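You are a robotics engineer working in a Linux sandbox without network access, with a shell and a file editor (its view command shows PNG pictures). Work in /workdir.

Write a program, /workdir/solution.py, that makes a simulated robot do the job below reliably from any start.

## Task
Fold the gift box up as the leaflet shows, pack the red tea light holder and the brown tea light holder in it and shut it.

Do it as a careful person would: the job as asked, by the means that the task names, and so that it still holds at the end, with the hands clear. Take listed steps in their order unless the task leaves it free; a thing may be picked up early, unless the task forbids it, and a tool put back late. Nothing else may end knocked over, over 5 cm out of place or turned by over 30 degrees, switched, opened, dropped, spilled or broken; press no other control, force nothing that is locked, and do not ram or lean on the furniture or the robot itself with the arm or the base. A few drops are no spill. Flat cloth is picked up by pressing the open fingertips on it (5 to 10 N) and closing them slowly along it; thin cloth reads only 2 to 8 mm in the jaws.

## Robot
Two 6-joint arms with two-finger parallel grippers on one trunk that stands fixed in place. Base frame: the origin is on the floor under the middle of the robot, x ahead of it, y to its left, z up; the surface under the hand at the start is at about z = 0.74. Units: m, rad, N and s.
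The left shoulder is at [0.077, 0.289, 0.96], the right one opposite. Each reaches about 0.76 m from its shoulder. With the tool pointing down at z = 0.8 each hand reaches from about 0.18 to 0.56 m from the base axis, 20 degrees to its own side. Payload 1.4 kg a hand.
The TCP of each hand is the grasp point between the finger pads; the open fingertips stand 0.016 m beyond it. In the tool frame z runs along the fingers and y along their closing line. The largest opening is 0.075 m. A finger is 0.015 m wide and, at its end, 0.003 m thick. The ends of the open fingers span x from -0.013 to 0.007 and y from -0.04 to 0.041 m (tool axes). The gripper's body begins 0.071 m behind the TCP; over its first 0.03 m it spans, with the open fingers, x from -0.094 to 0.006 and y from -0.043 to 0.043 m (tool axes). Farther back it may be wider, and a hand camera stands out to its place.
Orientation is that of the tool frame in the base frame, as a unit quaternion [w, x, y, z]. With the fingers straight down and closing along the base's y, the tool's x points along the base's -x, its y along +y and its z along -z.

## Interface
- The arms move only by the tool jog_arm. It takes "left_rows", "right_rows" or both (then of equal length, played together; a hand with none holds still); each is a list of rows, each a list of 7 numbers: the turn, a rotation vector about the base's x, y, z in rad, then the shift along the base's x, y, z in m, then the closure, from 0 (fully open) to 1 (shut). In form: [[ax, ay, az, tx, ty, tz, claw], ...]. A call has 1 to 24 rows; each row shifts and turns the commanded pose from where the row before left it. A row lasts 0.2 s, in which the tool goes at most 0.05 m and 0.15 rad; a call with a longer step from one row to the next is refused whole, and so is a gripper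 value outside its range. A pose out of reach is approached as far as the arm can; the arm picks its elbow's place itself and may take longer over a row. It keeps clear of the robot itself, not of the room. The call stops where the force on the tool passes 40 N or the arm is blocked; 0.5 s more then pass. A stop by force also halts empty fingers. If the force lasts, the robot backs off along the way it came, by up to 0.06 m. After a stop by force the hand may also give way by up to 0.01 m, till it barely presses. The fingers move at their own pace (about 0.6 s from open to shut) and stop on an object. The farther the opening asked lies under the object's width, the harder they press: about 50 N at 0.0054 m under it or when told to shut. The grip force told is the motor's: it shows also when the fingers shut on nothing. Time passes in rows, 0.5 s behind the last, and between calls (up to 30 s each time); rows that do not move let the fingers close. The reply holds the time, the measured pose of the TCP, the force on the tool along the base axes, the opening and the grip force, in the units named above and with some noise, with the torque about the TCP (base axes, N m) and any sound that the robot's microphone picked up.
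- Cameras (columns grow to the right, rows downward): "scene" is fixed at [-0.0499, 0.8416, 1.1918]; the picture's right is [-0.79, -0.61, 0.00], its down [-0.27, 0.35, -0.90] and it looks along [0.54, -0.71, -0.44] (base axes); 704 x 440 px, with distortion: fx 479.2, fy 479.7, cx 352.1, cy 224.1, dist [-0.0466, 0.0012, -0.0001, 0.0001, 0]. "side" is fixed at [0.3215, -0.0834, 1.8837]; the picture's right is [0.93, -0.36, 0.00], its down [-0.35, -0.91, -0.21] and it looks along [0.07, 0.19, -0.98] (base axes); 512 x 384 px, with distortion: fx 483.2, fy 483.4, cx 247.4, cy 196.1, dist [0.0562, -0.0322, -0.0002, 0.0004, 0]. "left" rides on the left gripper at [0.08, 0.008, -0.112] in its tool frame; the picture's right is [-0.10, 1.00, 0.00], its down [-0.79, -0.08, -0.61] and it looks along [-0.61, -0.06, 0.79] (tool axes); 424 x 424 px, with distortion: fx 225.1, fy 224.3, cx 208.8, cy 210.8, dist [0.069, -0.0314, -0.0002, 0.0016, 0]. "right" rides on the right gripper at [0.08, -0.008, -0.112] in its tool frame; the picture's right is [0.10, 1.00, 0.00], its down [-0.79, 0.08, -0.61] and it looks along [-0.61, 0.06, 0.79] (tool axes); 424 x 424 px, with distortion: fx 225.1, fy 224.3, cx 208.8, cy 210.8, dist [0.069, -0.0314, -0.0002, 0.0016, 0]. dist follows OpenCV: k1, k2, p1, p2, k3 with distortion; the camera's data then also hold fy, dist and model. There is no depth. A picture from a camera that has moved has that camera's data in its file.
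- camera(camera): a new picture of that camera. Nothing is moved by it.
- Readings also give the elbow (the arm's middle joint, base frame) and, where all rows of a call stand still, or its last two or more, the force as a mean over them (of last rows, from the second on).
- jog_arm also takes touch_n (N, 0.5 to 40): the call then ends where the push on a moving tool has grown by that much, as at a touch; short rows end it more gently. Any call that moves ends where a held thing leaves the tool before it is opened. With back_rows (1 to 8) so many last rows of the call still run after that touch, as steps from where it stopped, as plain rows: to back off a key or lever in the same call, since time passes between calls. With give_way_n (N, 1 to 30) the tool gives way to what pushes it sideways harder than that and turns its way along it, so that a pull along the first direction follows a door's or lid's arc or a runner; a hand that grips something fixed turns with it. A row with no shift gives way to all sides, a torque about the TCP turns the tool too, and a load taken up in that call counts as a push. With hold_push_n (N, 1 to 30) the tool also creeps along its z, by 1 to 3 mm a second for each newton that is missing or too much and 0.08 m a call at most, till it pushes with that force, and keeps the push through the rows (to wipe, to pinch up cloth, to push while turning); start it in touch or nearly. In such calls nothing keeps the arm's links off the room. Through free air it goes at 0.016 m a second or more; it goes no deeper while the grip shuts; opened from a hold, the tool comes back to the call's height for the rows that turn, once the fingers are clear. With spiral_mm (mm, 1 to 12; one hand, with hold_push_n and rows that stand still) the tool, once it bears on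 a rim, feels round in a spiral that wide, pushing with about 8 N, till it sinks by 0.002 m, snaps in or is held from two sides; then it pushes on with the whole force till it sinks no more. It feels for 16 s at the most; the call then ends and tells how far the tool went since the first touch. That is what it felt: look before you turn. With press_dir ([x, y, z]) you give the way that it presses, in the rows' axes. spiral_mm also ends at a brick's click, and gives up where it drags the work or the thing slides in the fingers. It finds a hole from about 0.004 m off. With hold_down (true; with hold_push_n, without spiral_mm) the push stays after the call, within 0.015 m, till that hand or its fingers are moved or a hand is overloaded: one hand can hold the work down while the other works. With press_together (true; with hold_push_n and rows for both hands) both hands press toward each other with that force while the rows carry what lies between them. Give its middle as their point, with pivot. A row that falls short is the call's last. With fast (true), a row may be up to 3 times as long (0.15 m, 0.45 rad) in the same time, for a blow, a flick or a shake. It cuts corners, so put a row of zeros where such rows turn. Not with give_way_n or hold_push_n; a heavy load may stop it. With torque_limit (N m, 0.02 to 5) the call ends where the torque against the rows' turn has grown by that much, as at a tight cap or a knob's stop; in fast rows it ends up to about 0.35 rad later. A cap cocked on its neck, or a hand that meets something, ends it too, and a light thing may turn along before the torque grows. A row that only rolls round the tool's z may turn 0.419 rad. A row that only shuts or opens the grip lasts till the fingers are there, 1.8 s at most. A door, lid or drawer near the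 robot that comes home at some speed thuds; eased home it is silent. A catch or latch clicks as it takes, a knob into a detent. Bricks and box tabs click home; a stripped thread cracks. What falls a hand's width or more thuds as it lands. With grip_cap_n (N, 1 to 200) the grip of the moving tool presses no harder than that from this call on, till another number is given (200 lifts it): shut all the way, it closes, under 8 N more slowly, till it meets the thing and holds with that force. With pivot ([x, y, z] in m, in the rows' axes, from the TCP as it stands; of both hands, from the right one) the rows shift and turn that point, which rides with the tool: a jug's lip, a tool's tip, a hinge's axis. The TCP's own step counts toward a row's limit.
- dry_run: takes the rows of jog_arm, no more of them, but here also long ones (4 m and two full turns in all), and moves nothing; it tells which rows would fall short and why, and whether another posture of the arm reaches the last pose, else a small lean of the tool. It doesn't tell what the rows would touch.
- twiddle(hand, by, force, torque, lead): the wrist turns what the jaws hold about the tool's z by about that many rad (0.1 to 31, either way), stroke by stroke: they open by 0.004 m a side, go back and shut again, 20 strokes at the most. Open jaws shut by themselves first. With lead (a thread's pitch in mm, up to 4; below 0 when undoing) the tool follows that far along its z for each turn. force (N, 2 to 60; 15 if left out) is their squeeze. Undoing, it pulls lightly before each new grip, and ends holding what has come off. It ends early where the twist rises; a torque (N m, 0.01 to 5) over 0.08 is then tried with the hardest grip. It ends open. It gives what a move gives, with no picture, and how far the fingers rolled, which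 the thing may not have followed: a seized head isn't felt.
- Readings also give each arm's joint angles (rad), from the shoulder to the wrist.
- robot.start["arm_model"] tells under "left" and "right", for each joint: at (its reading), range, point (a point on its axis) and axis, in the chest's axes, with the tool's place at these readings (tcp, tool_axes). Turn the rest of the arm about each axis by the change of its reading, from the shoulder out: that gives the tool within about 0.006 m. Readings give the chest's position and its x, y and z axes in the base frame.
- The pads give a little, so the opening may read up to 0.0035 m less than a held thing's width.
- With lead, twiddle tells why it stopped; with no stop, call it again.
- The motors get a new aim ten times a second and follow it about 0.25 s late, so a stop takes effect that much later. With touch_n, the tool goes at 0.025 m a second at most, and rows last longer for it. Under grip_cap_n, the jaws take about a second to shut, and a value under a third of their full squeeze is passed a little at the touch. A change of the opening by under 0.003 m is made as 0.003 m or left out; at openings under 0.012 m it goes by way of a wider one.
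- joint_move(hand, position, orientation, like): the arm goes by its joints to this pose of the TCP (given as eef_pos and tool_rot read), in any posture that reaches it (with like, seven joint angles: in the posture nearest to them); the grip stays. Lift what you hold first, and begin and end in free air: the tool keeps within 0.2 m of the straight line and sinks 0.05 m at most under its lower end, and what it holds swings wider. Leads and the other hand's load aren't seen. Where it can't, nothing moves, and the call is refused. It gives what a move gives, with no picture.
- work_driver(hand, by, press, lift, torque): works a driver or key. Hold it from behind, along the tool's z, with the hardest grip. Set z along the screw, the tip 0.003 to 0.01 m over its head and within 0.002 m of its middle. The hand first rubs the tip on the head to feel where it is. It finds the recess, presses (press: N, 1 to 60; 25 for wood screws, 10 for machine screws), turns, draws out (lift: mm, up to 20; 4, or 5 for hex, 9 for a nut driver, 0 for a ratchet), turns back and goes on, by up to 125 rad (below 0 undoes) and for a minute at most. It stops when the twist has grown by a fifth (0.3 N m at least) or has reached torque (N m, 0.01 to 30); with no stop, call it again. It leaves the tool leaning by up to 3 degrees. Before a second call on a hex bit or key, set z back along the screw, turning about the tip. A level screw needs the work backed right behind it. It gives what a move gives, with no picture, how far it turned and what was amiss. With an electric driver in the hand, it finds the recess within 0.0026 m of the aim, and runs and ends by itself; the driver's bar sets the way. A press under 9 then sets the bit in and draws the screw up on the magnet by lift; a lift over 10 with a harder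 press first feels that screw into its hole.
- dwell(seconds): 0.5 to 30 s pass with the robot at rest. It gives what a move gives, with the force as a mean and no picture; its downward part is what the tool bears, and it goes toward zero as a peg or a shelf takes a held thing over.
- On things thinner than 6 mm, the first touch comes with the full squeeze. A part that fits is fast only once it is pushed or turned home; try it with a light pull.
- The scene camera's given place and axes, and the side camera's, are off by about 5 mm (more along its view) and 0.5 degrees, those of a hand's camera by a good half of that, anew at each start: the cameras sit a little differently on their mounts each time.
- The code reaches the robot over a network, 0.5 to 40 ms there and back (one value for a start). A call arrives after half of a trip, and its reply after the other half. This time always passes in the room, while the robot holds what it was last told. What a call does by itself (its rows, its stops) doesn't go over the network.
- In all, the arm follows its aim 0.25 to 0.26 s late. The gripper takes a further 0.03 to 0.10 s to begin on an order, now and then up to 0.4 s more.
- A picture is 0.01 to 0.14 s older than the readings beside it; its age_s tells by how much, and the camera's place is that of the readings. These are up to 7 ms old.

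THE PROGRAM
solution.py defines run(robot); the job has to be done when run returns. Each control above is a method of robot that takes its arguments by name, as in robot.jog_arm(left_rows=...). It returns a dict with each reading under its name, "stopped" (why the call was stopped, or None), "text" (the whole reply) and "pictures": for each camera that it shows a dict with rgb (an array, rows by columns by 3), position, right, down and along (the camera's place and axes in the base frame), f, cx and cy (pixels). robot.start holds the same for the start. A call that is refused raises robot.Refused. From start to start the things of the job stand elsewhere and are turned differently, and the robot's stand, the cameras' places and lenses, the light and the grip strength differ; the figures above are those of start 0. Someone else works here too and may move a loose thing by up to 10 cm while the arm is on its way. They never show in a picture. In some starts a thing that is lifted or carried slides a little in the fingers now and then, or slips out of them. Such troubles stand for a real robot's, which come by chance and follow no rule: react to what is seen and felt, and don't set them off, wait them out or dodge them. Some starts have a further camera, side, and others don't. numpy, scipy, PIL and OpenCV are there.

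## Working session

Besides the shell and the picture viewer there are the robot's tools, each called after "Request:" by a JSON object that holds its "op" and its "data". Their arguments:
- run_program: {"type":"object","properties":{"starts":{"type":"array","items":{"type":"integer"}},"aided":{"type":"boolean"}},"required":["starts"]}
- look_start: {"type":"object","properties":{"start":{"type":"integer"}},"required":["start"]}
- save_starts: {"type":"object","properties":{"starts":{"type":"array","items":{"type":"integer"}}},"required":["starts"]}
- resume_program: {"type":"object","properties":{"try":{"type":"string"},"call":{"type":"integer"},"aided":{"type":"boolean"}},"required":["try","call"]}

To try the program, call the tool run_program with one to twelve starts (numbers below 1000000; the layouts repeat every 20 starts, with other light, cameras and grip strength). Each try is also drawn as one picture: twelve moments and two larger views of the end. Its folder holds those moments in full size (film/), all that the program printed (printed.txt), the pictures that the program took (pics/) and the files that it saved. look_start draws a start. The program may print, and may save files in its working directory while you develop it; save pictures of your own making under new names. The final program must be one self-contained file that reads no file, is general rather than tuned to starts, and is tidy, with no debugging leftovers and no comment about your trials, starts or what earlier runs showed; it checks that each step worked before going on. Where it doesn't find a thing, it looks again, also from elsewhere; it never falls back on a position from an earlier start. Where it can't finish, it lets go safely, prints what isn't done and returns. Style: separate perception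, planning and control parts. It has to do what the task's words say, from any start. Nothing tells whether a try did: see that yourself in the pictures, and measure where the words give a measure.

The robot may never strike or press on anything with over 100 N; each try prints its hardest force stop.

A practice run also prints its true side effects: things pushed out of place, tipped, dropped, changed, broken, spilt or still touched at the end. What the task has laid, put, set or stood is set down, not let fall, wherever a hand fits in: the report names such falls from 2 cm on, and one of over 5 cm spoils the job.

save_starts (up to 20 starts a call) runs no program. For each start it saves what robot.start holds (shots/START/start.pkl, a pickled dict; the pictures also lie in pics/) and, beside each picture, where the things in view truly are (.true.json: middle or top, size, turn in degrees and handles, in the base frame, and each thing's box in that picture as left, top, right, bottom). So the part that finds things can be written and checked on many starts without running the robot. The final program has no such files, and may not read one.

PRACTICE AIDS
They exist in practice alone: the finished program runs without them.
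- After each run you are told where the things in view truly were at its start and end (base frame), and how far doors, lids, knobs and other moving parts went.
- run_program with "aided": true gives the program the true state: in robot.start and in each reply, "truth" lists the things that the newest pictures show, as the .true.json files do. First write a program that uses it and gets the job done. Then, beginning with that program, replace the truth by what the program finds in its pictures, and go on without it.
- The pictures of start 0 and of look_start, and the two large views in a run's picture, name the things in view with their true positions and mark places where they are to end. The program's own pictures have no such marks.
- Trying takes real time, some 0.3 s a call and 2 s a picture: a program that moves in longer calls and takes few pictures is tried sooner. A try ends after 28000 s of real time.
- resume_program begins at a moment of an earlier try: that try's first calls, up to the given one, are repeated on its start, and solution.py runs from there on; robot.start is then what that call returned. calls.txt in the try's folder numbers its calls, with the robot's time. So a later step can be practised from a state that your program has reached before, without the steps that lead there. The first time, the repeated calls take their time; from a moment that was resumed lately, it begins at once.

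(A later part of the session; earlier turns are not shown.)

```bash
cd /workdir; tools/r 1 170 | head -70
```

```text
/workdir/runs/028_start15
6 far side left Stroke(length=47.9, flip=1, pitch=-12, along=0, roll=38) 0.9 | l [-115.1  510.2  180.4] F[0 0 2] w75 | 
10   look l q0.89 jump [-13   0  -4]  box [374  11] 3 (368, 16, 0, 3.0, 0)
14 grip 16.2 67.1 65.0 | l [69.2  2.1  1.8] F[ -2   1 -23] w65 | 
15 roll 1.1 wc 58.0 g 10.7 88.0 [ 1. 12.  8. -2.  1.  1.] [7.0, -2.3, 21.8] | l [68.3  1.6  0.4] F[ -2   1 -22] w65 | R5
16 roll 6.0 wc 57.7 g 8.5 95.0 [ 1. 12.  8.  2. -0.  2.] [7.1, -1.8, 21.7] | l [68.3  1.7  0.5] F[ -1   1 -22] w64 | R11
17 roll 11.2 wc 57.2 g 10.9 104.0 [ 2. 13.  7.  7. -2.  3.] [4.6, -1.5, 22.9] | l [68.3  1.9  0.2] F[ -2   2 -21] w63 | R18
18 roll 16.3 wc 56.5 g 9.0 114.0 [ 1. 13.  9. 10. -5.  3.] [3.9, -0.6, 21.9] | l [69.   2.2  0.7] F[ -1   1 -22] w61 | R25
19 roll 21.8 wc 55.7 g 8.3 124.0 [ 1. 13.  9. 13. -8.  4.] [2.9, 0.8, 21.4] | l [70.1  2.4  0.8] F[ -2   1 -21] w59 | R31
20 roll 27.6 wc 54.7 g 6.6 134.0 [  1.  13.   8.  18. -11.   5.] [2.3, -0.2, 20.8] | l [72.5  1.7  0.7] F[ -3   1 -20] w56 | R37
21 HALT stopped in row 1 (left hand): the arm was blocked (hand on something outside); the commanded pose is now the measured one | l [78.4  1.9 -1.2] F[0 0 0] w53 | R16 
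Traceback (most recent call last):
  File "/workdir/dev/harness.py", line 61, in run
    try: f(robot)
         ~^^^^^^^
  File "solution.py", line 15, in run
    j.fold_up('far side',84,90);mark('far')
    ~~~~~~~~~^^^^^^^^^^^^^^^^^^
  File "/workdir/dev/lib.py", line 1053, in fold_up
    reached = self.stroke(side, name, option.choice, goal, hold)
  File "/workdir/dev/lib.py", line 1029, in stroke
    body.move(side, aims, 12)
    ~~~~~~~~~^^^^^^^^^^^^^^^^
  File "solution.py", line 11, in move
    mv(self,side,[a],step);A,B=b.command[side],b.read_pose(side);M=inverse(b.tracker.box)@b.pose(side)
    ~~^^^^^^^^^^^^^^^^^^^^
  File "/workdir/dev/harness.py", line 34, in move
    try:_move(self,side,aims,*a,**k)
        ~~~~~^^^^^^^^^^^^^^^^^^^^^^^
  File "/workdir/dev/lib.py", line 950, in move
    raise Halted(trouble)
lib.Halted: stopped in row 1 (left hand): the arm was blocked (hand on something outside); the commanded pose is now the measured one

wall 12 clock 37.2 n 21
```

```bash
cd /workdir; wc -l src/*.py dev/*.py; ls runs | tail -5
```

```text
   205 src/10_geometry.py
   124 src/20_box.py
   345 src/30_tracker.py
    10 src/40_scene.py
   193 src/50_planning.py
   110 src/60_control.py
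    71 src/70_job.py
    33 dev/armerr.py
    69 dev/ba.py
   105 dev/base.py
    13 dev/coll.py
    29 dev/collfit.py
    80 dev/exp.py
    47 dev/fit0.py
    69 dev/harness.py
  1058 dev/lib.py
     9 dev/ortho.py
    21 dev/stiff.py
    17 dev/t1.py
    25 dev/tips.py
    17 dev/viz.py
  2650 total
024_start15
025_start15
026_start15
027_start15
028_start15
```

```bash
cd /workdir; cat src/10_geometry.py src/20_box.py
```

```text
"""Fold a mailer box from its flat blank, pack two tea light holders and shut it.

Lengths are in millimetres, forces in newtons and named angles in degrees; they are
converted at the robot's interface.  The file has four parts: models, perception,
planning and control, followed by the steps of the job.
"""
from dataclasses import dataclass, field
from itertools import product

import cv2
import numpy as np
from scipy.ndimage import map_coordinates
from scipy.optimize import brentq
from scipy.spatial import cKDTree
from scipy.spatial.transform import Rotation


class Unfinished(Exception):
    """A step could not be completed; the text says which."""


def note(*words):
    """Report progress."""
    print(*words)


# ======================================================================================
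# Models: geometry, the arms and the box
# ======================================================================================

SIDES = ("left", "right")
TABLE = 740.0
X, Y, Z = np.eye(3)


def unit(v):
    return v / np.maximum(np.linalg.norm(v, axis=-1, keepdims=True), 1e-12)


def dot(a, b):
    return (a * b).sum(-1)


def turn(axis, radians):
    """Rotation matrices about one unit axis, for any array of angles."""
    a = np.asarray(radians, float)[..., None, None]
    k = np.cross(np.eye(3), axis)
    return np.eye(3) + np.sin(a) * k + (1 - np.cos(a)) * (k @ k)


def spin(axis, degrees):
    return turn(axis, np.radians(degrees))


def rotation_vector(matrix):
    return Rotation.from_matrix(matrix).as_rotvec()


def rotate(matrix, v):
    return (matrix @ np.asarray(v, float)[..., None])[..., 0]


def frame(rotation=np.eye(3), origin=(0, 0, 0)):
    rotation, origin = np.asarray(rotation, float), np.asarray(origin, float)
    pose = np.zeros(np.broadcast_shapes(rotation.shape[:-2], origin.shape[:-1]) + (4, 4))
    pose[..., :3, :3], pose[..., :3, 3], pose[..., 3, 3] = rotation, origin, 1
    return pose


def pivot(rotation, point):
    """The motion that turns about a point."""
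    return frame(rotation, point - rotate(rotation, point))


def inverse(pose):
    back = np.swapaxes(pose[..., :3, :3], -1, -2)
    return frame(back, -rotate(back, pose[..., :3, 3]))


def place(pose, point):
    """Points carried by poses, broadcast one to one."""
    return rotate(pose[..., :3, :3], point) + pose[..., :3, 3]


def carry(pose, points):
    """A list of points carried by each of the poses."""
    return np.asarray(points, float) @ np.swapaxes(pose[..., :3, :3], -1, -2) + pose[..., None, :3, 3]


def polar(radius, degrees):
    a = np.radians(degrees)
    return np.array([radius * np.cos(a), radius * np.sin(a)])


# The hand in its tool frame.  The fingers' straight edge faces the camera (+x).
OPEN = 75.0
TIP_Z = 16.0
TIP_X = 5.4
# Spheres round the hand: x, y, z, radius, whether it rides on a finger; mirrored in y.
HAND_SPHERES = [(4, 5, -15, 9, 1), (3, 7, -35, 13, 1), (-30, 10, -30, 11, 1), (5, 23, -54, 12, 1),
                (-45, 24, -57, 13, 1), (-90, 20, -61, 14, 1), (-3, 46, -92, 12, 0),
                (-91, 43, -84, 13, 0), (-46, 34, -111, 14, 0), (-42, 0, -158, 37, 0),
                (-46, 0, -170, 39, 0), (88, 0, -128, 22, 0), (23, 0, -130, 18, 0),
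                (-99, 0, -114, 13, 0)]
WRIST_SPHERES = [(-71, 0, -7, 42), (-17, 0, -51, 50), (0, 0, -91, 57)]
FOREARM_SPHERES = [(16, 0, -64, 36), (-5, 0, -129, 38)]
_HAND = np.array(HAND_SPHERES + [(x, -y, z, r, f) for x, y, z, r, f in HAND_SPHERES if y], float)
SPHERE_RADII = np.r_[_HAND[:, 3], [s[3] for s in WRIST_SPHERES + FOREARM_SPHERES]]


def fingertip(finger, opening):
    """The inner tip corner of finger +1 or -1 (0: between the two) in the tool frame."""
    finger, opening = np.broadcast_arrays(finger, opening)
    return np.stack([np.full(opening.shape, TIP_X - 2), finger * opening / 2,
                     np.full(opening.shape, TIP_Z)], -1)


def hand_spheres(opening):
    spread = np.asarray(opening, float)[..., None, None] / 2
    return _HAND[:, :3] + spread * (np.sign(_HAND[:, 1]) * _HAND[:, 4])[:, None] * Y


class Arm:
    """Kinematics and springiness of one arm; all methods take arrays of poses or joints."""

    JOINTS = [0, 1, 3, 4, 5, 6]
    STIFFNESS = np.array([80e3, 80e3, 80e3, 10e3, 10e3, 10e3])
    FLEX = 0.08     # what the links give unread, as a share of what the motors give

    def __init__(self, model, chest):
        points = 1000 * np.array(model["point"])[self.JOINTS]
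        axes = unit(np.array(model["axis"])[self.JOINTS])
        axes_of_tool = Rotation.from_matrix(np.array(model["tool_axes"]).T).as_matrix()
        tool = frame(axes_of_tool, 1000 * np.array(model["tcp"]))
        for j, angle in enumerate(np.array(model["at"])[self.JOINTS]):
            back = pivot(turn(axes[j], -angle), points[j])
            points[j + 1:] = carry(back, points[j + 1:])
            axes[j + 1:] = axes[j + 1:] @ back[:3, :3].T
            tool = back @ tool
        shift = 1000 * np.array(chest)
        self.points, self.axes, self.tool = points + shift, axes, frame(origin=shift) @ tool
        self.limits = np.array(model["range"])[self.JOINTS]
        self.wrist = np.r_[self.points[5, 0], self.points[4, 1:]]

    def links(self, q):
        motions, motion = [], np.eye(4)
        for j in range(6):
            motion = motion @ pivot(turn(self.axes[j], q[..., j]), self.points[j])
            motions.append(motion)
        return np.stack(motions, -3)

    def pose(self, q):
        return self.links(q)[..., 5, :, :] @ self.tool

    def joint_lines(self, q):
        links = self.links(q)
        return rotate(links[..., :3, :3], self.axes), place(links, self.points)

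    def solve(self, pose):
        """Joint angles in the elbow-up posture; NaN where the pose is out of reach."""
        points, axes = self.points, self.axes
        motion = pose @ inverse(self.tool)
        reach = place(motion, self.wrist) - points[0]
        azimuth = np.arctan2(reach[..., 1], reach[..., 0])
        unswing = turn(Z, -azimuth)
        attitude = unswing @ motion[..., :3, :3]
        roll_axis = rotate(attitude, axes[5])
        bend = np.arccos(np.clip(roll_axis[..., 1] * axes[5, 1], -1, 1))
        bent = turn(axes[4], bend)
        v = rotate(bent, axes[5])
        pitch = np.arctan2(roll_axis[..., 0], roll_axis[..., 2]) - np.arctan2(v[..., 0], v[..., 2])
        pitched = turn(Y, pitch)
        rest = np.swapaxes(pitched @ bent, -1, -2) @ attitude
        roll = np.arctan2(rest[..., 0, 2], rest[..., 0, 0]) * axes[5, 1]
        end = rotate(unswing, reach) + points[0] - rotate(pitched, self.wrist - points[3]) - points[1]
        upper, fore = points[2] - points[1], points[3] - points[2]
        a, b = np.hypot(upper[0], upper[2]), np.hypot(fore[0], fore[2])
        cosine = (end[..., 0] ** 2 + end[..., 2] ** 2 - a * a - b * b) / (2 * a * b)
        fold = np.arccos(np.where(abs(cosine) < 0.985, cosine, np.nan))
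        elbow = fold - np.arctan2(fore[0], fore[2])
        shoulder = np.arctan2(end[..., 0], end[..., 2]) - np.arctan2(b * np.sin(fold), a + b * np.cos(fold))
        wrist = (pitch - shoulder - elbow + np.pi) % (2 * np.pi) - np.pi
        return np.stack([azimuth * axes[0, 2], shoulder, elbow, wrist, bend, roll], -1)

    def margin(self, q):
        """Radians left to the nearest joint limit or to the stretched elbow."""
        room = np.minimum(q - self.limits[:, 0], self.limits[:, 1] - q).min(-1)
        return np.nan_to_num(np.minimum(room, q[..., 2] - 0.5), nan=-1.0)

    def leverage(self, q, point):
        """Joint torques per newton exerted at a point: one row for each joint."""
        axes, points = self.joint_lines(q)
        return np.cross(axes, np.asarray(point)[..., None, :] - points)

    def lead(self, q, point, force):
        """How far the joints' aim has to run ahead for the hand to exert a force at a point."""
        return rotate(self.leverage(q, point), force) / self.STIFFNESS * (1 + self.FLEX)

    def spheres(self, q, opening):
        """Centres of the spheres that enclose the hand, the wrist and the forearm's end."""
        links = self.links(q)
        return np.concatenate([
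            carry(links[..., 5, :, :] @ self.tool, hand_spheres(opening)),
            carry(links[..., 3, :, :], self.wrist + np.array(WRIST_SPHERES)[:, :3]),
            carry(links[..., 2, :, :], self.points[3] + np.array(FOREARM_SPHERES)[:, :3])], -2)


# The blank lies in its own frame: origin in the middle of the floor, half way through the
# card, the lid towards +y.  "near" parts lie towards -x, "far" parts towards +x.
HALF_CARD = 1.5


@dataclass
class Panel:
    parent: str
    hinge: tuple        # middle of the crease
    outward: tuple      # from the crease into the panel
    outline: list       # corners; the edge from the last to the first is the crease


def _mirrored(corners):
    return [(-x, y) for x, y in corners]


def _both_ways(corners):
    return corners + _mirrored(corners)[::-1]


def _panels():
    panels = {"floor": Panel(None, (0, 0), (1, 0), _both_ways([(86.5, -81.8), (86.5, 81.8)]))}
    for name, parent, y, way, corners in (
            ("front wall", "floor", -81.8, -1, [(86.5, -81.8), (87.6, -86), (87.6, -130)]),
            ("wall top", "front wall", -130, -1, [(84, -130), (83.7, -136.6)]),
            ("inner wall", "wall top", -136.6, -1,
             [(83.7, -136.6), (81, -182), (67, -182), (65, -185), (33, -185), (31, -182)]),
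            ("back wall", "floor", 81.8, 1, [(86.5, 81.8), (86.5, 129.7)]),
            ("lid", "back wall", 129.7, 1, [(82.5, 129.7), (82.5, 282.2)]),
            ("flap", "lid", 282.2, 1, [(77.5, 282.2), (65.8, 321.5)])):
        panels[name] = Panel(parent, (0, y), (0, way), _both_ways(corners))
    for end, way in (("near", -1), ("far", 1)):
        for name, parent, hinge, outward, corners in (
                ("side", "floor", (86.5, 0), (1, 0),
                 [(86.5, -78.3), (134.4, -78.3), (134.4, 78.3), (86.5, 78.3)]),
                ("front ear", end + " side", (111, -78.3), (0, -1),
                 [(89.8, -78.3), (89.8, -137.9), (122.4, -137.9), (132.5, -118), (132.5, -78.3)]),
                ("back ear", end + " side", (111, 78.3), (0, 1),
                 [(89.5, 78.3), (89.5, 133.4), (122.5, 133.4), (132.5, 113.4), (132.5, 78.3)]),
                ("wing", "lid", (82.5, 215), (1, 0),
                 [(82.5, 135.5), (91.7, 137.7), (103.2, 147.3), (113.3, 161.8), (122.2, 179.3),
                  (122.2, 259.6), (82.5, 275.5)])):
            panels[f"{end} {name}"] = Panel(parent, (way * hinge[0], hinge[1]),
                                            (way * outward[0], outward[1]),
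                                            corners if way > 0 else _mirrored(corners))
    return panels


class Blank:
    """The panels of the box, hinged to one another, and points along their edges."""

    SLOT = (29.5, 66.0, -75.0)

    def __init__(self):
        self.panels = _panels()
        self.names = list(self.panels)
        self.index = {name: i for i, name in enumerate(self.names)}
        self.parent = np.array([self.index.get(p.parent, 0) for p in self.panels.values()])
        self.origin = np.array([(*p.hinge, 0) for p in self.panels.values()], float)
        self.outward = np.array([(*p.outward, 0) for p in self.panels.values()], float)
        self.axis = np.cross(self.outward, Z)
        self.moved_by = np.zeros((len(self.names),) * 2, bool)
        for i in range(1, len(self.names)):
            self.moved_by[i] = self.moved_by[self.parent[i]]
            self.moved_by[i, i] = True
        self.corner = np.array([-140.0, -190.0])
        self.labels = np.full((1040, 560), -1, np.int16)
        for i, panel in enumerate(self.panels.values()):
            pixels = np.round((np.array(panel.outline) - self.corner) * 2).astype(np.int32)
            cv2.fillPoly(self.labels, [pixels], i)
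        self._sample_edges()
        rows, columns = np.mgrid[3:1040:16, 3:560:16].reshape(2, -1)
        inside = self.labels[rows, columns] >= 0
        self.face_panel = self.labels[rows, columns][inside]
        self.face_point = np.c_[np.c_[columns, rows][inside] / 2 + self.corner, np.zeros(inside.sum())]

    def _sample_edges(self, spacing=3.0):
        samples = []
        for i, panel in enumerate(self.panels.values()):
            corners = np.c_[panel.outline, np.zeros(len(panel.outline))]
            for k, (a, b) in enumerate(zip(corners, np.roll(corners, -1, 0))):
                length = np.linalg.norm(b - a)
                along, crease = (b - a) / length, k == len(corners) - 1 and i > 0
                out = np.cross(along, Z)
                out = -out if self.label_at(((a + b) / 2 + 1.2 * out)[:2]) == i else out
                for point in a + np.arange(2.5, length - 2, spacing)[:, None] * along:
                    if crease or (i > 0 and self.label_at((point + out)[:2]) < 0):
                        samples.append((i, crease, point, out))
        for x in np.arange(self.SLOT[0] + 3, self.SLOT[1] - 2, spacing):
            samples += [(0, True, np.array([way * x, self.SLOT[2], 0]), Y) for way in (-1, 1)]
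        self.edge_panel, self.edge_crease, self.edge_point, self.edge_out = map(np.array, zip(*samples))

    def label_at(self, xy):
        cell = np.nan_to_num(np.round((xy - self.corner) * 2)).clip(0, (559, 1039)).astype(int)
        return self.labels[cell[..., 1], cell[..., 0]]

    def fold(self, box, radians):
        """For each panel, the motion from the flat blank's frame to the base frame."""
        poses = [box]
        for i in range(1, len(self.names)):
            poses.append(poses[self.parent[i]] @ pivot(turn(self.axis[i], radians[i]), self.origin[i]))
        return np.array(poses)

    def crease_frame(self, poses, name):
        """Frame on a crease, fixed to the parent panel: x outward, y along the crease, z inward."""
        i = self.index[name]
        axes = np.c_[self.outward[i], -self.axis[i], Z]
        return poses[self.parent[i]] @ frame(axes, self.origin[i])

    def first_hit(self, poses, eye, targets):
        """The panel that each sight line meets first (-1: none), and the share of the way there."""
        back = inverse(poses)
        start = place(back, eye)[:, None]
        way = carry(back, targets) - start
        share = -start[..., 2] / np.where(abs(way[..., 2]) < 1e-9, 1e-9, way[..., 2])
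        label = self.label_at(start[..., :2] + share[..., None] * way[..., :2])
        share = np.where((label == np.arange(len(poses))[:, None]) & (share > 0), share, np.inf)
        return np.where(np.isfinite(share.min(0)), share.argmin(0), -1), share.min(0)


BLANK = Blank()
```

```bash
cd /workdir; cat src/30_tracker.py src/40_scene.py
```

```text
# ======================================================================================
# Perception
# ======================================================================================

class View:
    """One picture with its lens, and the filtered images that the searches use."""

    def __init__(self, picture):
        self.data = picture
        self.rgb = picture["rgb"].astype(np.float32)
        axes = np.array([picture["right"], picture["down"], picture["along"]]).T
        self.pose = frame(Rotation.from_matrix(axes).as_matrix(), 1000 * np.array(picture["position"]))
        self.usable = np.ones(self.rgb.shape[:2], np.uint8)
        soft = cv2.GaussianBlur(self.rgb, (0, 0), 0.8)
        self.warmth = (soft[..., 0] - soft[..., 2]) / (soft[..., 0] + soft[..., 2] + 120)
        self.light = np.log(soft[..., 0] + 12)

    def project(self, points):
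        """Pixels of points given in the camera's frame."""
        p = self.data
        k1, k2, p1, p2, k3 = p["dist"]
        depth = np.maximum(points[..., 2], 1.0)
        x, y = points[..., 0] / depth, points[..., 1] / depth
        r = np.minimum(x * x + y * y, 2.0)
        gain = 1 + r * (k1 + r * (k2 + r * k3))
        return np.stack([p["f"] * (x * gain + 2 * p1 * x * y + p2 * (r + 2 * x * x)) + p["cx"],
                         p["fy"] * (y * gain + p1 * (r + 2 * y * y) + 2 * p2 * x * y) + p["cy"]], -1)

    def pixels(self, points):
        """Pixels of points given in the base frame."""
        return self.project(place(inverse(self.pose), points))

    def rays(self, pixels):
        p = self.data
        lens = np.array([[p["f"], 0, p["cx"]], [0, p["fy"], p["cy"]], [0, 0, 1.0]])
        flat = cv2.undistortPoints(np.asarray(pixels, float).reshape(-1, 1, 2), lens, np.array(p["dist"], float))
        return np.c_[flat.reshape(-1, 2), np.ones(len(flat))]

    def on_plane(self, pixels, height):
        rays = self.rays(pixels) @ self.pose[:3, :3].T
        return self.pose[:3, 3] + rays * ((height - self.pose[2, 3]) / rays[:, 2:])

    def sample(self, image, pixels, order=1, outside=0):
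        return map_coordinates(image, [pixels[..., 1], pixels[..., 0]], order=order, cval=outside)

    def hide(self, points, margin):
        """Mark the hull of some points, given in the camera's frame, as hidden."""
        hull = cv2.convexHull(self.project(points).clip(-2000, 2000).astype(np.int32))
        cv2.fillConvexPoly(self.usable, hull, 0)
        cv2.polylines(self.usable, [hull], True, 0, 2 * margin)

    def hide_own_hand(self, mount, opening):
        into_camera = inverse(mount)
        for finger in (-1, 1):
            corners = [(7, 0, 16), (7, 3, 16), (-5, 0, 16), (7, 11, -20), (7, 33, -60), (7, 0, -60),
                       (-40, 0, -20), (-40, 11, -20), (-90, 0, -56), (-90, 30, -56)]
            self.hide(carry(into_camera, (corners + Y * opening / 2) * [1, finger, 1]), 5)
        body = [(x, y, z) for x in (8, -95) for y in (-50, 50) for z in (-61, -85)]
        self.hide(carry(into_camera, body), 5)
        self.usable[int(self.project(place(into_camera, (8, 0, -75)))[1]):] = 0

    def hide_spheres(self, centres, radii):
        for centre, radius in zip(carry(inverse(self.pose), centres), radii):
            if centre[2] > radius and np.hypot(*centre[:2]) < 1.6 * centre[2]:
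                size = self.data["f"] * (radius + 8) * np.linalg.norm(centre) / centre[2] ** 2
                cv2.circle(self.usable, tuple(int(c) for c in self.project(centre)), int(size), 0, -1)


def find_fingertips(view, mount):
    """Pixels of the two open fingers' tips, found where their dark outline ends."""
    grey, zoom, tips = cv2.GaussianBlur(view.rgb.max(2), (0, 0), 0.7), 4, []
    for finger in (-1, 1):
        tip, root = view.project(carry(inverse(mount), [(4, finger * 38.5, 16), (2, finger * 39.5, -5)]))
        along, (left, top) = unit(tip - root), (int(tip[0]) - 22, int(tip[1]) - 20)
        patch = cv2.resize(grey[top:top + 50, left:left + 44], None, fx=zoom, fy=zoom,
                           interpolation=cv2.INTER_CUBIC)
        level, dark = cv2.threshold(patch.astype(np.uint8), 0, 1, cv2.THRESH_BINARY_INV + cv2.THRESH_OTSU)
        level = min(level, (np.median(patch[dark > 0]) + np.percentile(patch[dark == 0], 20)) / 2)
        labels = cv2.connectedComponents((patch < level).astype(np.uint8))[1]
        if not labels[-1].any():
            return None
        rows, columns = np.nonzero(labels == np.bincount(labels[-1][labels[-1] > 0]).argmax())
        outline = (np.c_[columns, rows] + 0.5) / zoom - 0.5 + (left, top)
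        reach = outline @ along
        end = outline[reach > reach.max() - 1.5].mean(0)
        tips.append(end + along * (reach.max() - end @ along))
    return np.array(tips)


def mount_shift(view, mount):
    """How far the camera sits from its given place on the hand; None if the tips are unclear."""
    seen = find_fingertips(view, mount)
    if seen is None:
        return None
    tips, shift = np.array([(TIP_X, -38.5, TIP_Z), (TIP_X, 38.5, TIP_Z)]), np.zeros(3)

    def miss(s):
        return (view.project(carry(inverse(mount), tips - s)) - seen).ravel()

    for _ in range(4):
        slope = np.array([miss(shift + step) - miss(shift) for step in np.eye(3)]).T
        shift -= np.linalg.solve(slope.T @ slope + 0.02 * np.eye(3), slope.T @ miss(shift) + 0.02 * shift)
    return shift if abs(miss(shift)).max() < 1.2 and abs(shift).max() < 7 else None


class Edges:
    """The edges of the box that one view should show, and how each of them should look."""

    OUTLINE, DARK_BAND, SHADE_STEP, FLAT_CREASE, THIN_WALL = range(5)
    TRUST = np.array([1.0, 0.6, 0.4, 0.3, 0.5])

    def __init__(self, view, poses, chosen=slice(None)):
        panel, crease = BLANK.edge_panel[chosen], BLANK.edge_crease[chosen]
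        eye, axes = view.pose[:3, 3], poses[panel, :3, :3]
        middle, out = place(poses[panel], BLANK.edge_point[chosen]), rotate(axes, BLANK.edge_out[chosen])
        normal, other = axes[..., 2], poses[BLANK.parent[panel], :3, 2]
        sight, along = unit(middle - eye), np.cross(normal, out)
        across = unit(np.cross(along, sight))
        across *= np.where(dot(across, out) < 0, -1, 1)[:, None]
        hits, shares = BLANK.first_hit(poses, eye, np.r_[middle, middle - 3 * across, middle + 4 * across])
        (_, inner, outer), share = hits.reshape(3, -1), shares[:len(panel)]
        distance = np.linalg.norm(middle - eye, axis=1)
        facing = -np.sign(dot(normal, sight))[:, None]
        flat = dot(normal, other) > 0.96
        cut_shown = (dot(out, sight) < 0) & (abs(dot(normal, across)) > 0.3)
        level_with = (dot(normal, poses[outer, :3, 2]) > 0.98) & (abs(shares[-len(panel):] - 1) * distance < 8)
        kind = np.select([(inner < 0) & (outer < 0), (inner < 0) | (outer < 0), panel == 0, crease & flat,
                          crease, cut_shown | level_with],
                         [self.THIN_WALL, self.OUTLINE, self.DARK_BAND, self.FLAT_CREASE,
                          self.SHADE_STEP, self.DARK_BAND], self.SHADE_STEP)
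        across *= np.where(inner < 0, -1, 1)[:, None]
        bisector = (normal + other) / np.maximum(1 + dot(normal, other), 0.7)[:, None]
        offset = np.select(
            [c[:, None] for c in (kind == self.THIN_WALL, crease & (kind == self.OUTLINE),
                                  crease & (dot(bisector, sight) < 0), crease,
                                  level_with & (kind == self.DARK_BAND), kind == self.DARK_BAND)],
            [0 * out, across, bisector, -unit(bisector), out + facing * normal, 0 * out], facing * normal)
        points = middle + HALF_CARD * offset
        local = place(inverse(view.pose), points)
        pixel = view.project(local)
        tangent = unit(view.pixels(points + along) - pixel)
        step = view.pixels(points + across) - pixel
        direction = tangent[:, ::-1] * (1, -1)
        direction *= np.sign(dot(direction, step))[:, None]
        scale = dot(direction, step)
        shown = ((np.minimum(share, 2) - 1) * distance > -3.5) & (local[:, 2] > 30) & (scale > 0.3)
        shown &= (abs(dot(along, sight)) < 0.95) & (view.sample(view.usable, pixel, 0) > 0)
        self.view, self.panel, self.kind = view, panel[shown], kind[shown]
        self.flat_point = place(inverse(poses)[panel], points)[shown]
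        self.pixel, self.direction, self.scale = pixel[shown], direction[shown], scale[shown]

    def strength(self, reach):
        """Offsets across each edge, and how strongly the picture shows that edge at each (1: just seen)."""
        offsets = np.arange(-reach - 5, reach + 5.1, 0.5)
        line = self.pixel[:, None] + self.direction[:, None] * offsets[:, None]
        tangent = self.direction[:, None, ::-1] * (1, -1)
        warmth, light = (np.mean([self.view.sample(image, line + k * tangent, 1, np.nan) for k in (-1.5, 0, 1.5)], 0)
                         for image in (self.view.warmth, self.view.light))
        count = len(offsets) - 20

        def at(profile, pixels):
            return profile[:, 10 + 2 * pixels:10 + 2 * pixels + count]

        def valley(profile, width):
            return np.minimum(at(profile, -width), at(profile, width)) - at(profile, 0)

        wide = (self.scale > 1.2)[:, None]
        looks = [(at(warmth, -1) - at(warmth, 1)) / 0.03,
                 np.where(wide, valley(light, 5), valley(light, 3)) / 0.07,
                 abs(at(light, -1) - at(light, 1)) / 0.05,
                 valley(light, 5) / 0.02,
                 np.where(wide, valley(-warmth, 5), valley(-warmth, 3)) / 0.025]
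        strength = np.nan_to_num(np.choose(self.kind[:, None], looks))
        return offsets[10:-10], strength * self.view.sample(self.view.usable, line[:, 10:-10], 0)

    def match(self, reach):
        """Which edges were found within reach, and at which pixels."""
        offsets, strength = self.strength(reach + 0.5)
        before, here, after = strength[:, :-2], strength[:, 1:-1], strength[:, 2:]
        peak = (here > 1) & (here >= before) & (here >= after) & (before > 0) & (after > 0)
        merit = np.where(peak, np.minimum(here, 4) * (1 - 0.5 * abs(offsets[1:-1]) / reach), 0)
        rows, best = np.arange(len(merit)), merit.argmax(1)
        a, b, c = before[rows, best], here[rows, best], after[rows, best]
        offset = offsets[1:-1][best] + 0.25 * np.clip((a - c) / np.minimum(a - 2 * b + c, -1e-9), -1, 1)
        return merit.max(1, initial=0) > 0, self.pixel + self.direction * offset[:, None]

    def support(self):
        """For each edge, how well the picture bears it out where it stands: from below 0 to 1."""
        return self.TRUST[self.kind] * (np.clip(self.strength(1.0)[1].max(1, initial=0) / 2.5, 0, 1) - 0.3)


class Tracker:
    """Keeps the box's pose, its fold angles and the arms' reading errors in one estimate.

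    The state holds x, y and yaw of the box, an angle for each panel, six joint offsets for
    each arm and, for the hand that looked last, a small shift and turn that the offsets
    leave unexplained.
    """

    ANGLES = slice(3, 3 + len(BLANK.names))
    OFFSETS = {"left": slice(18, 24), "right": slice(24, 30)}
    SLACK = slice(30, 36)
    SLACK_SPREAD = np.r_[[0.008] * 3, [2.0] * 3]
    PIXEL_NOISE = 2.5
    GOOD_FIT = 0.5

    def __init__(self, arms):
        self.arms = arms
        self.state = np.zeros(36)
        self.covariance = np.diag(np.r_[100, 100, 1, [0.002] * 15, [0.04] * 12, self.SLACK_SPREAD] ** 2)
        self.correction = {side: np.eye(4) for side in SIDES}

    @property
    def box(self):
        return self._box(self.state)

    @staticmethod
    def _box(state):
        return frame(turn(Z, state[2]), (state[0], state[1], TABLE + HALF_CARD))

    def panel_poses(self, state=None):
        state = self.state if state is None else state
        return BLANK.fold(self._box(state), state[self.ANGLES])

    def angle(self, name):
        return np.degrees(self.state[3 + BLANK.index[name]])

    def doubt(self, name):
        i = 3 + BLANK.index[name]
        return np.degrees(np.sqrt(self.covariance[i, i]))

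    def _restart(self, indices, values, spreads):
        self.state[indices] = values
        self.covariance[indices, :] = self.covariance[:, indices] = 0
        self.covariance[indices, indices] = np.square(spreads)

    def expect_angle(self, name, degrees, spread):
        self._restart([3 + BLANK.index[name]], np.radians(degrees), np.radians(spread))

    def expect_box(self, pose, millimetres, degrees):
        self._restart([0, 1, 2], (*pose[:2, 3], np.arctan2(pose[1, 0], pose[0, 0])),
                      (millimetres, millimetres, np.radians(degrees)))

    def loosen(self, millimetres, degrees, names=(), spread=0.0):
        """Allow for the box having shifted, and the named panels having turned."""
        indices = [0, 1, 2] + [3 + BLANK.index[name] for name in names]
        self.covariance[indices, indices] += np.r_[millimetres, millimetres,
                                                   np.radians([degrees] + [spread] * len(names))] ** 2

    def hand_pose(self, side, reading):
        """Where a hand truly is at these joint readings."""
        return self.correction[side] @ self.arms[side].pose(reading + self.state[self.OFFSETS[side]])

    def joints_for(self, side, pose):
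        """The true joint angles and the readings at which a hand stands at this pose."""
        q = self.arms[side].solve(inverse(self.correction[side]) @ pose)
        return q, q - self.state[self.OFFSETS[side]]

    def _hand(self, state, side, reading):
        pose = self.arms[side].pose(reading + state[self.OFFSETS[side]])
        slack = state[self.SLACK]
        return frame(Rotation.from_rotvec(slack[:3]).as_matrix() @ pose[:3, :3], pose[:3, 3] + slack[3:])

    def _linearise(self, state, edges, targets, side, reading, mount):
        """Misses of the matched edges in pixels, and their slopes along the state."""
        view, poses, hand = edges.view, self.panel_poses(state), self._hand(state, side, reading)
        view.pose = hand @ mount
        points = place(poses[edges.panel], edges.flat_point)
        pixel = view.pixels(points)
        pull = np.stack([dot(view.pixels(points + step) - pixel, edges.direction) for step in np.eye(3)], 1)
        moment = np.cross(points, pull)

        def turning(axes, through):
            return moment @ axes.T - pull @ np.cross(axes, through).T

        slopes = np.zeros((len(points), len(state)))
        slopes[:, :2], slopes[:, 2:3] = pull[:, :2], turning(Z[None], poses[0, :3, 3])
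        slopes[:, self.ANGLES] = BLANK.moved_by[edges.panel] * turning(
            rotate(poses[:, :3, :3], BLANK.axis), place(poses, BLANK.origin))
        slopes[:, self.OFFSETS[side]] = -turning(*self.arms[side].joint_lines(reading + state[self.OFFSETS[side]]))
        slopes[:, self.SLACK] = -np.c_[turning(np.eye(3), hand[:3, 3]), pull]
        return dot(pixel - targets, edges.direction), slopes

    def _settle(self, state, reaches, view, side, reading, mount, prior, trust=None):
        information = prior
        for reach in reaches:
            view.pose = self._hand(state, side, reading) @ mount
            edges = Edges(view, self.panel_poses(state))
            found, targets = edges.match(reach)
            weight = found * edges.TRUST[edges.kind] / self.PIXEL_NOISE ** 2
            if reach > 8:
                weight *= np.where(edges.kind == edges.OUTLINE, 1, 0.1)
            if trust is not None:
                weight *= trust[edges.panel]
            for _ in range(4):
                miss, slopes = self._linearise(state, edges, targets, side, reading, mount)
                weighted = slopes.T * weight / (1 + (miss / max(0.7, reach / 4)) ** 2)
                information = prior + weighted @ slopes
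                state = state - np.linalg.solve(information, weighted @ miss + prior @ (state - self.state))
        view.pose = self._hand(state, side, reading) @ mount
        return state, information

    def _scan(self, state, view, i):
        """The angle of panel i that the picture bears out best."""
        expected, spread = self.state[3 + i], np.sqrt(self.covariance[3 + i, 3 + i])
        trials = expected + np.arange(-2.5 * spread, 2.5 * spread, np.radians(1.5))
        trial, merits = state.copy(), []
        for trial[3 + i] in trials:
            edges = Edges(view, self.panel_poses(trial), BLANK.moved_by[BLANK.edge_panel, i])
            merits.append(edges.support().sum() - 0.7 * ((trial[3 + i] - expected) / spread) ** 2)
        return trials[np.argmax(merits)]

    def _fit(self, reaches, view, *rest):
        """One attempt from the present estimate: its quality, state and information."""
        vague = [i for i, name in enumerate(BLANK.names) if self.doubt(name) > 4]
        steady = 1 - 0.95 * BLANK.moved_by[:, vague].any(1)
        state, _ = self._settle(self.state.copy(), reaches, view, *rest, steady)
        for i in vague:
            state[3 + i] = self._scan(state, view, i)
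        state, information = self._settle(state, (5, 3, 2.5), view, *rest)
        edges = Edges(view, self.panel_poses(state))
        outline = edges.match(2.0)[0][edges.kind == edges.OUTLINE]
        return outline.sum() / (len(outline) + 10), state, information

    def observe(self, view, side, reading, mount):
        """Fit the estimate to a hand camera's view.

        Returns the share of the outline that is found where the fit puts it; a poor fit is
        not taken over.
        """
        self._restart(np.arange(30, 36), 0, self.SLACK_SPREAD)
        prior, fits = np.linalg.inv(self.covariance), []
        for reaches in ((10, 6), (28, 20, 12, 7)):
            fits.append(self._fit(reaches, view, side, reading, mount, prior))
            if fits[-1][0] > 0.8:
                break
        quality, state, information = max(fits, key=lambda fit: fit[0])
        hand = self._hand(state, side, reading)
        view.pose = hand @ mount
        if quality > self.GOOD_FIT:
            self.state, self.covariance = state, np.linalg.inv(information)
            self.correction[side] = hand @ inverse(self.arms[side].pose(reading + state[self.OFFSETS[side]]))
        return quality


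class Room:
    """What stands on the table round the box."""

    def __init__(self, front, back):
        self.front, self.back = front, back

    def clearance(self, points):
        return (self.back - points[..., 0]) * 0.93 + (points[..., 2] - TABLE) * 0.37
```

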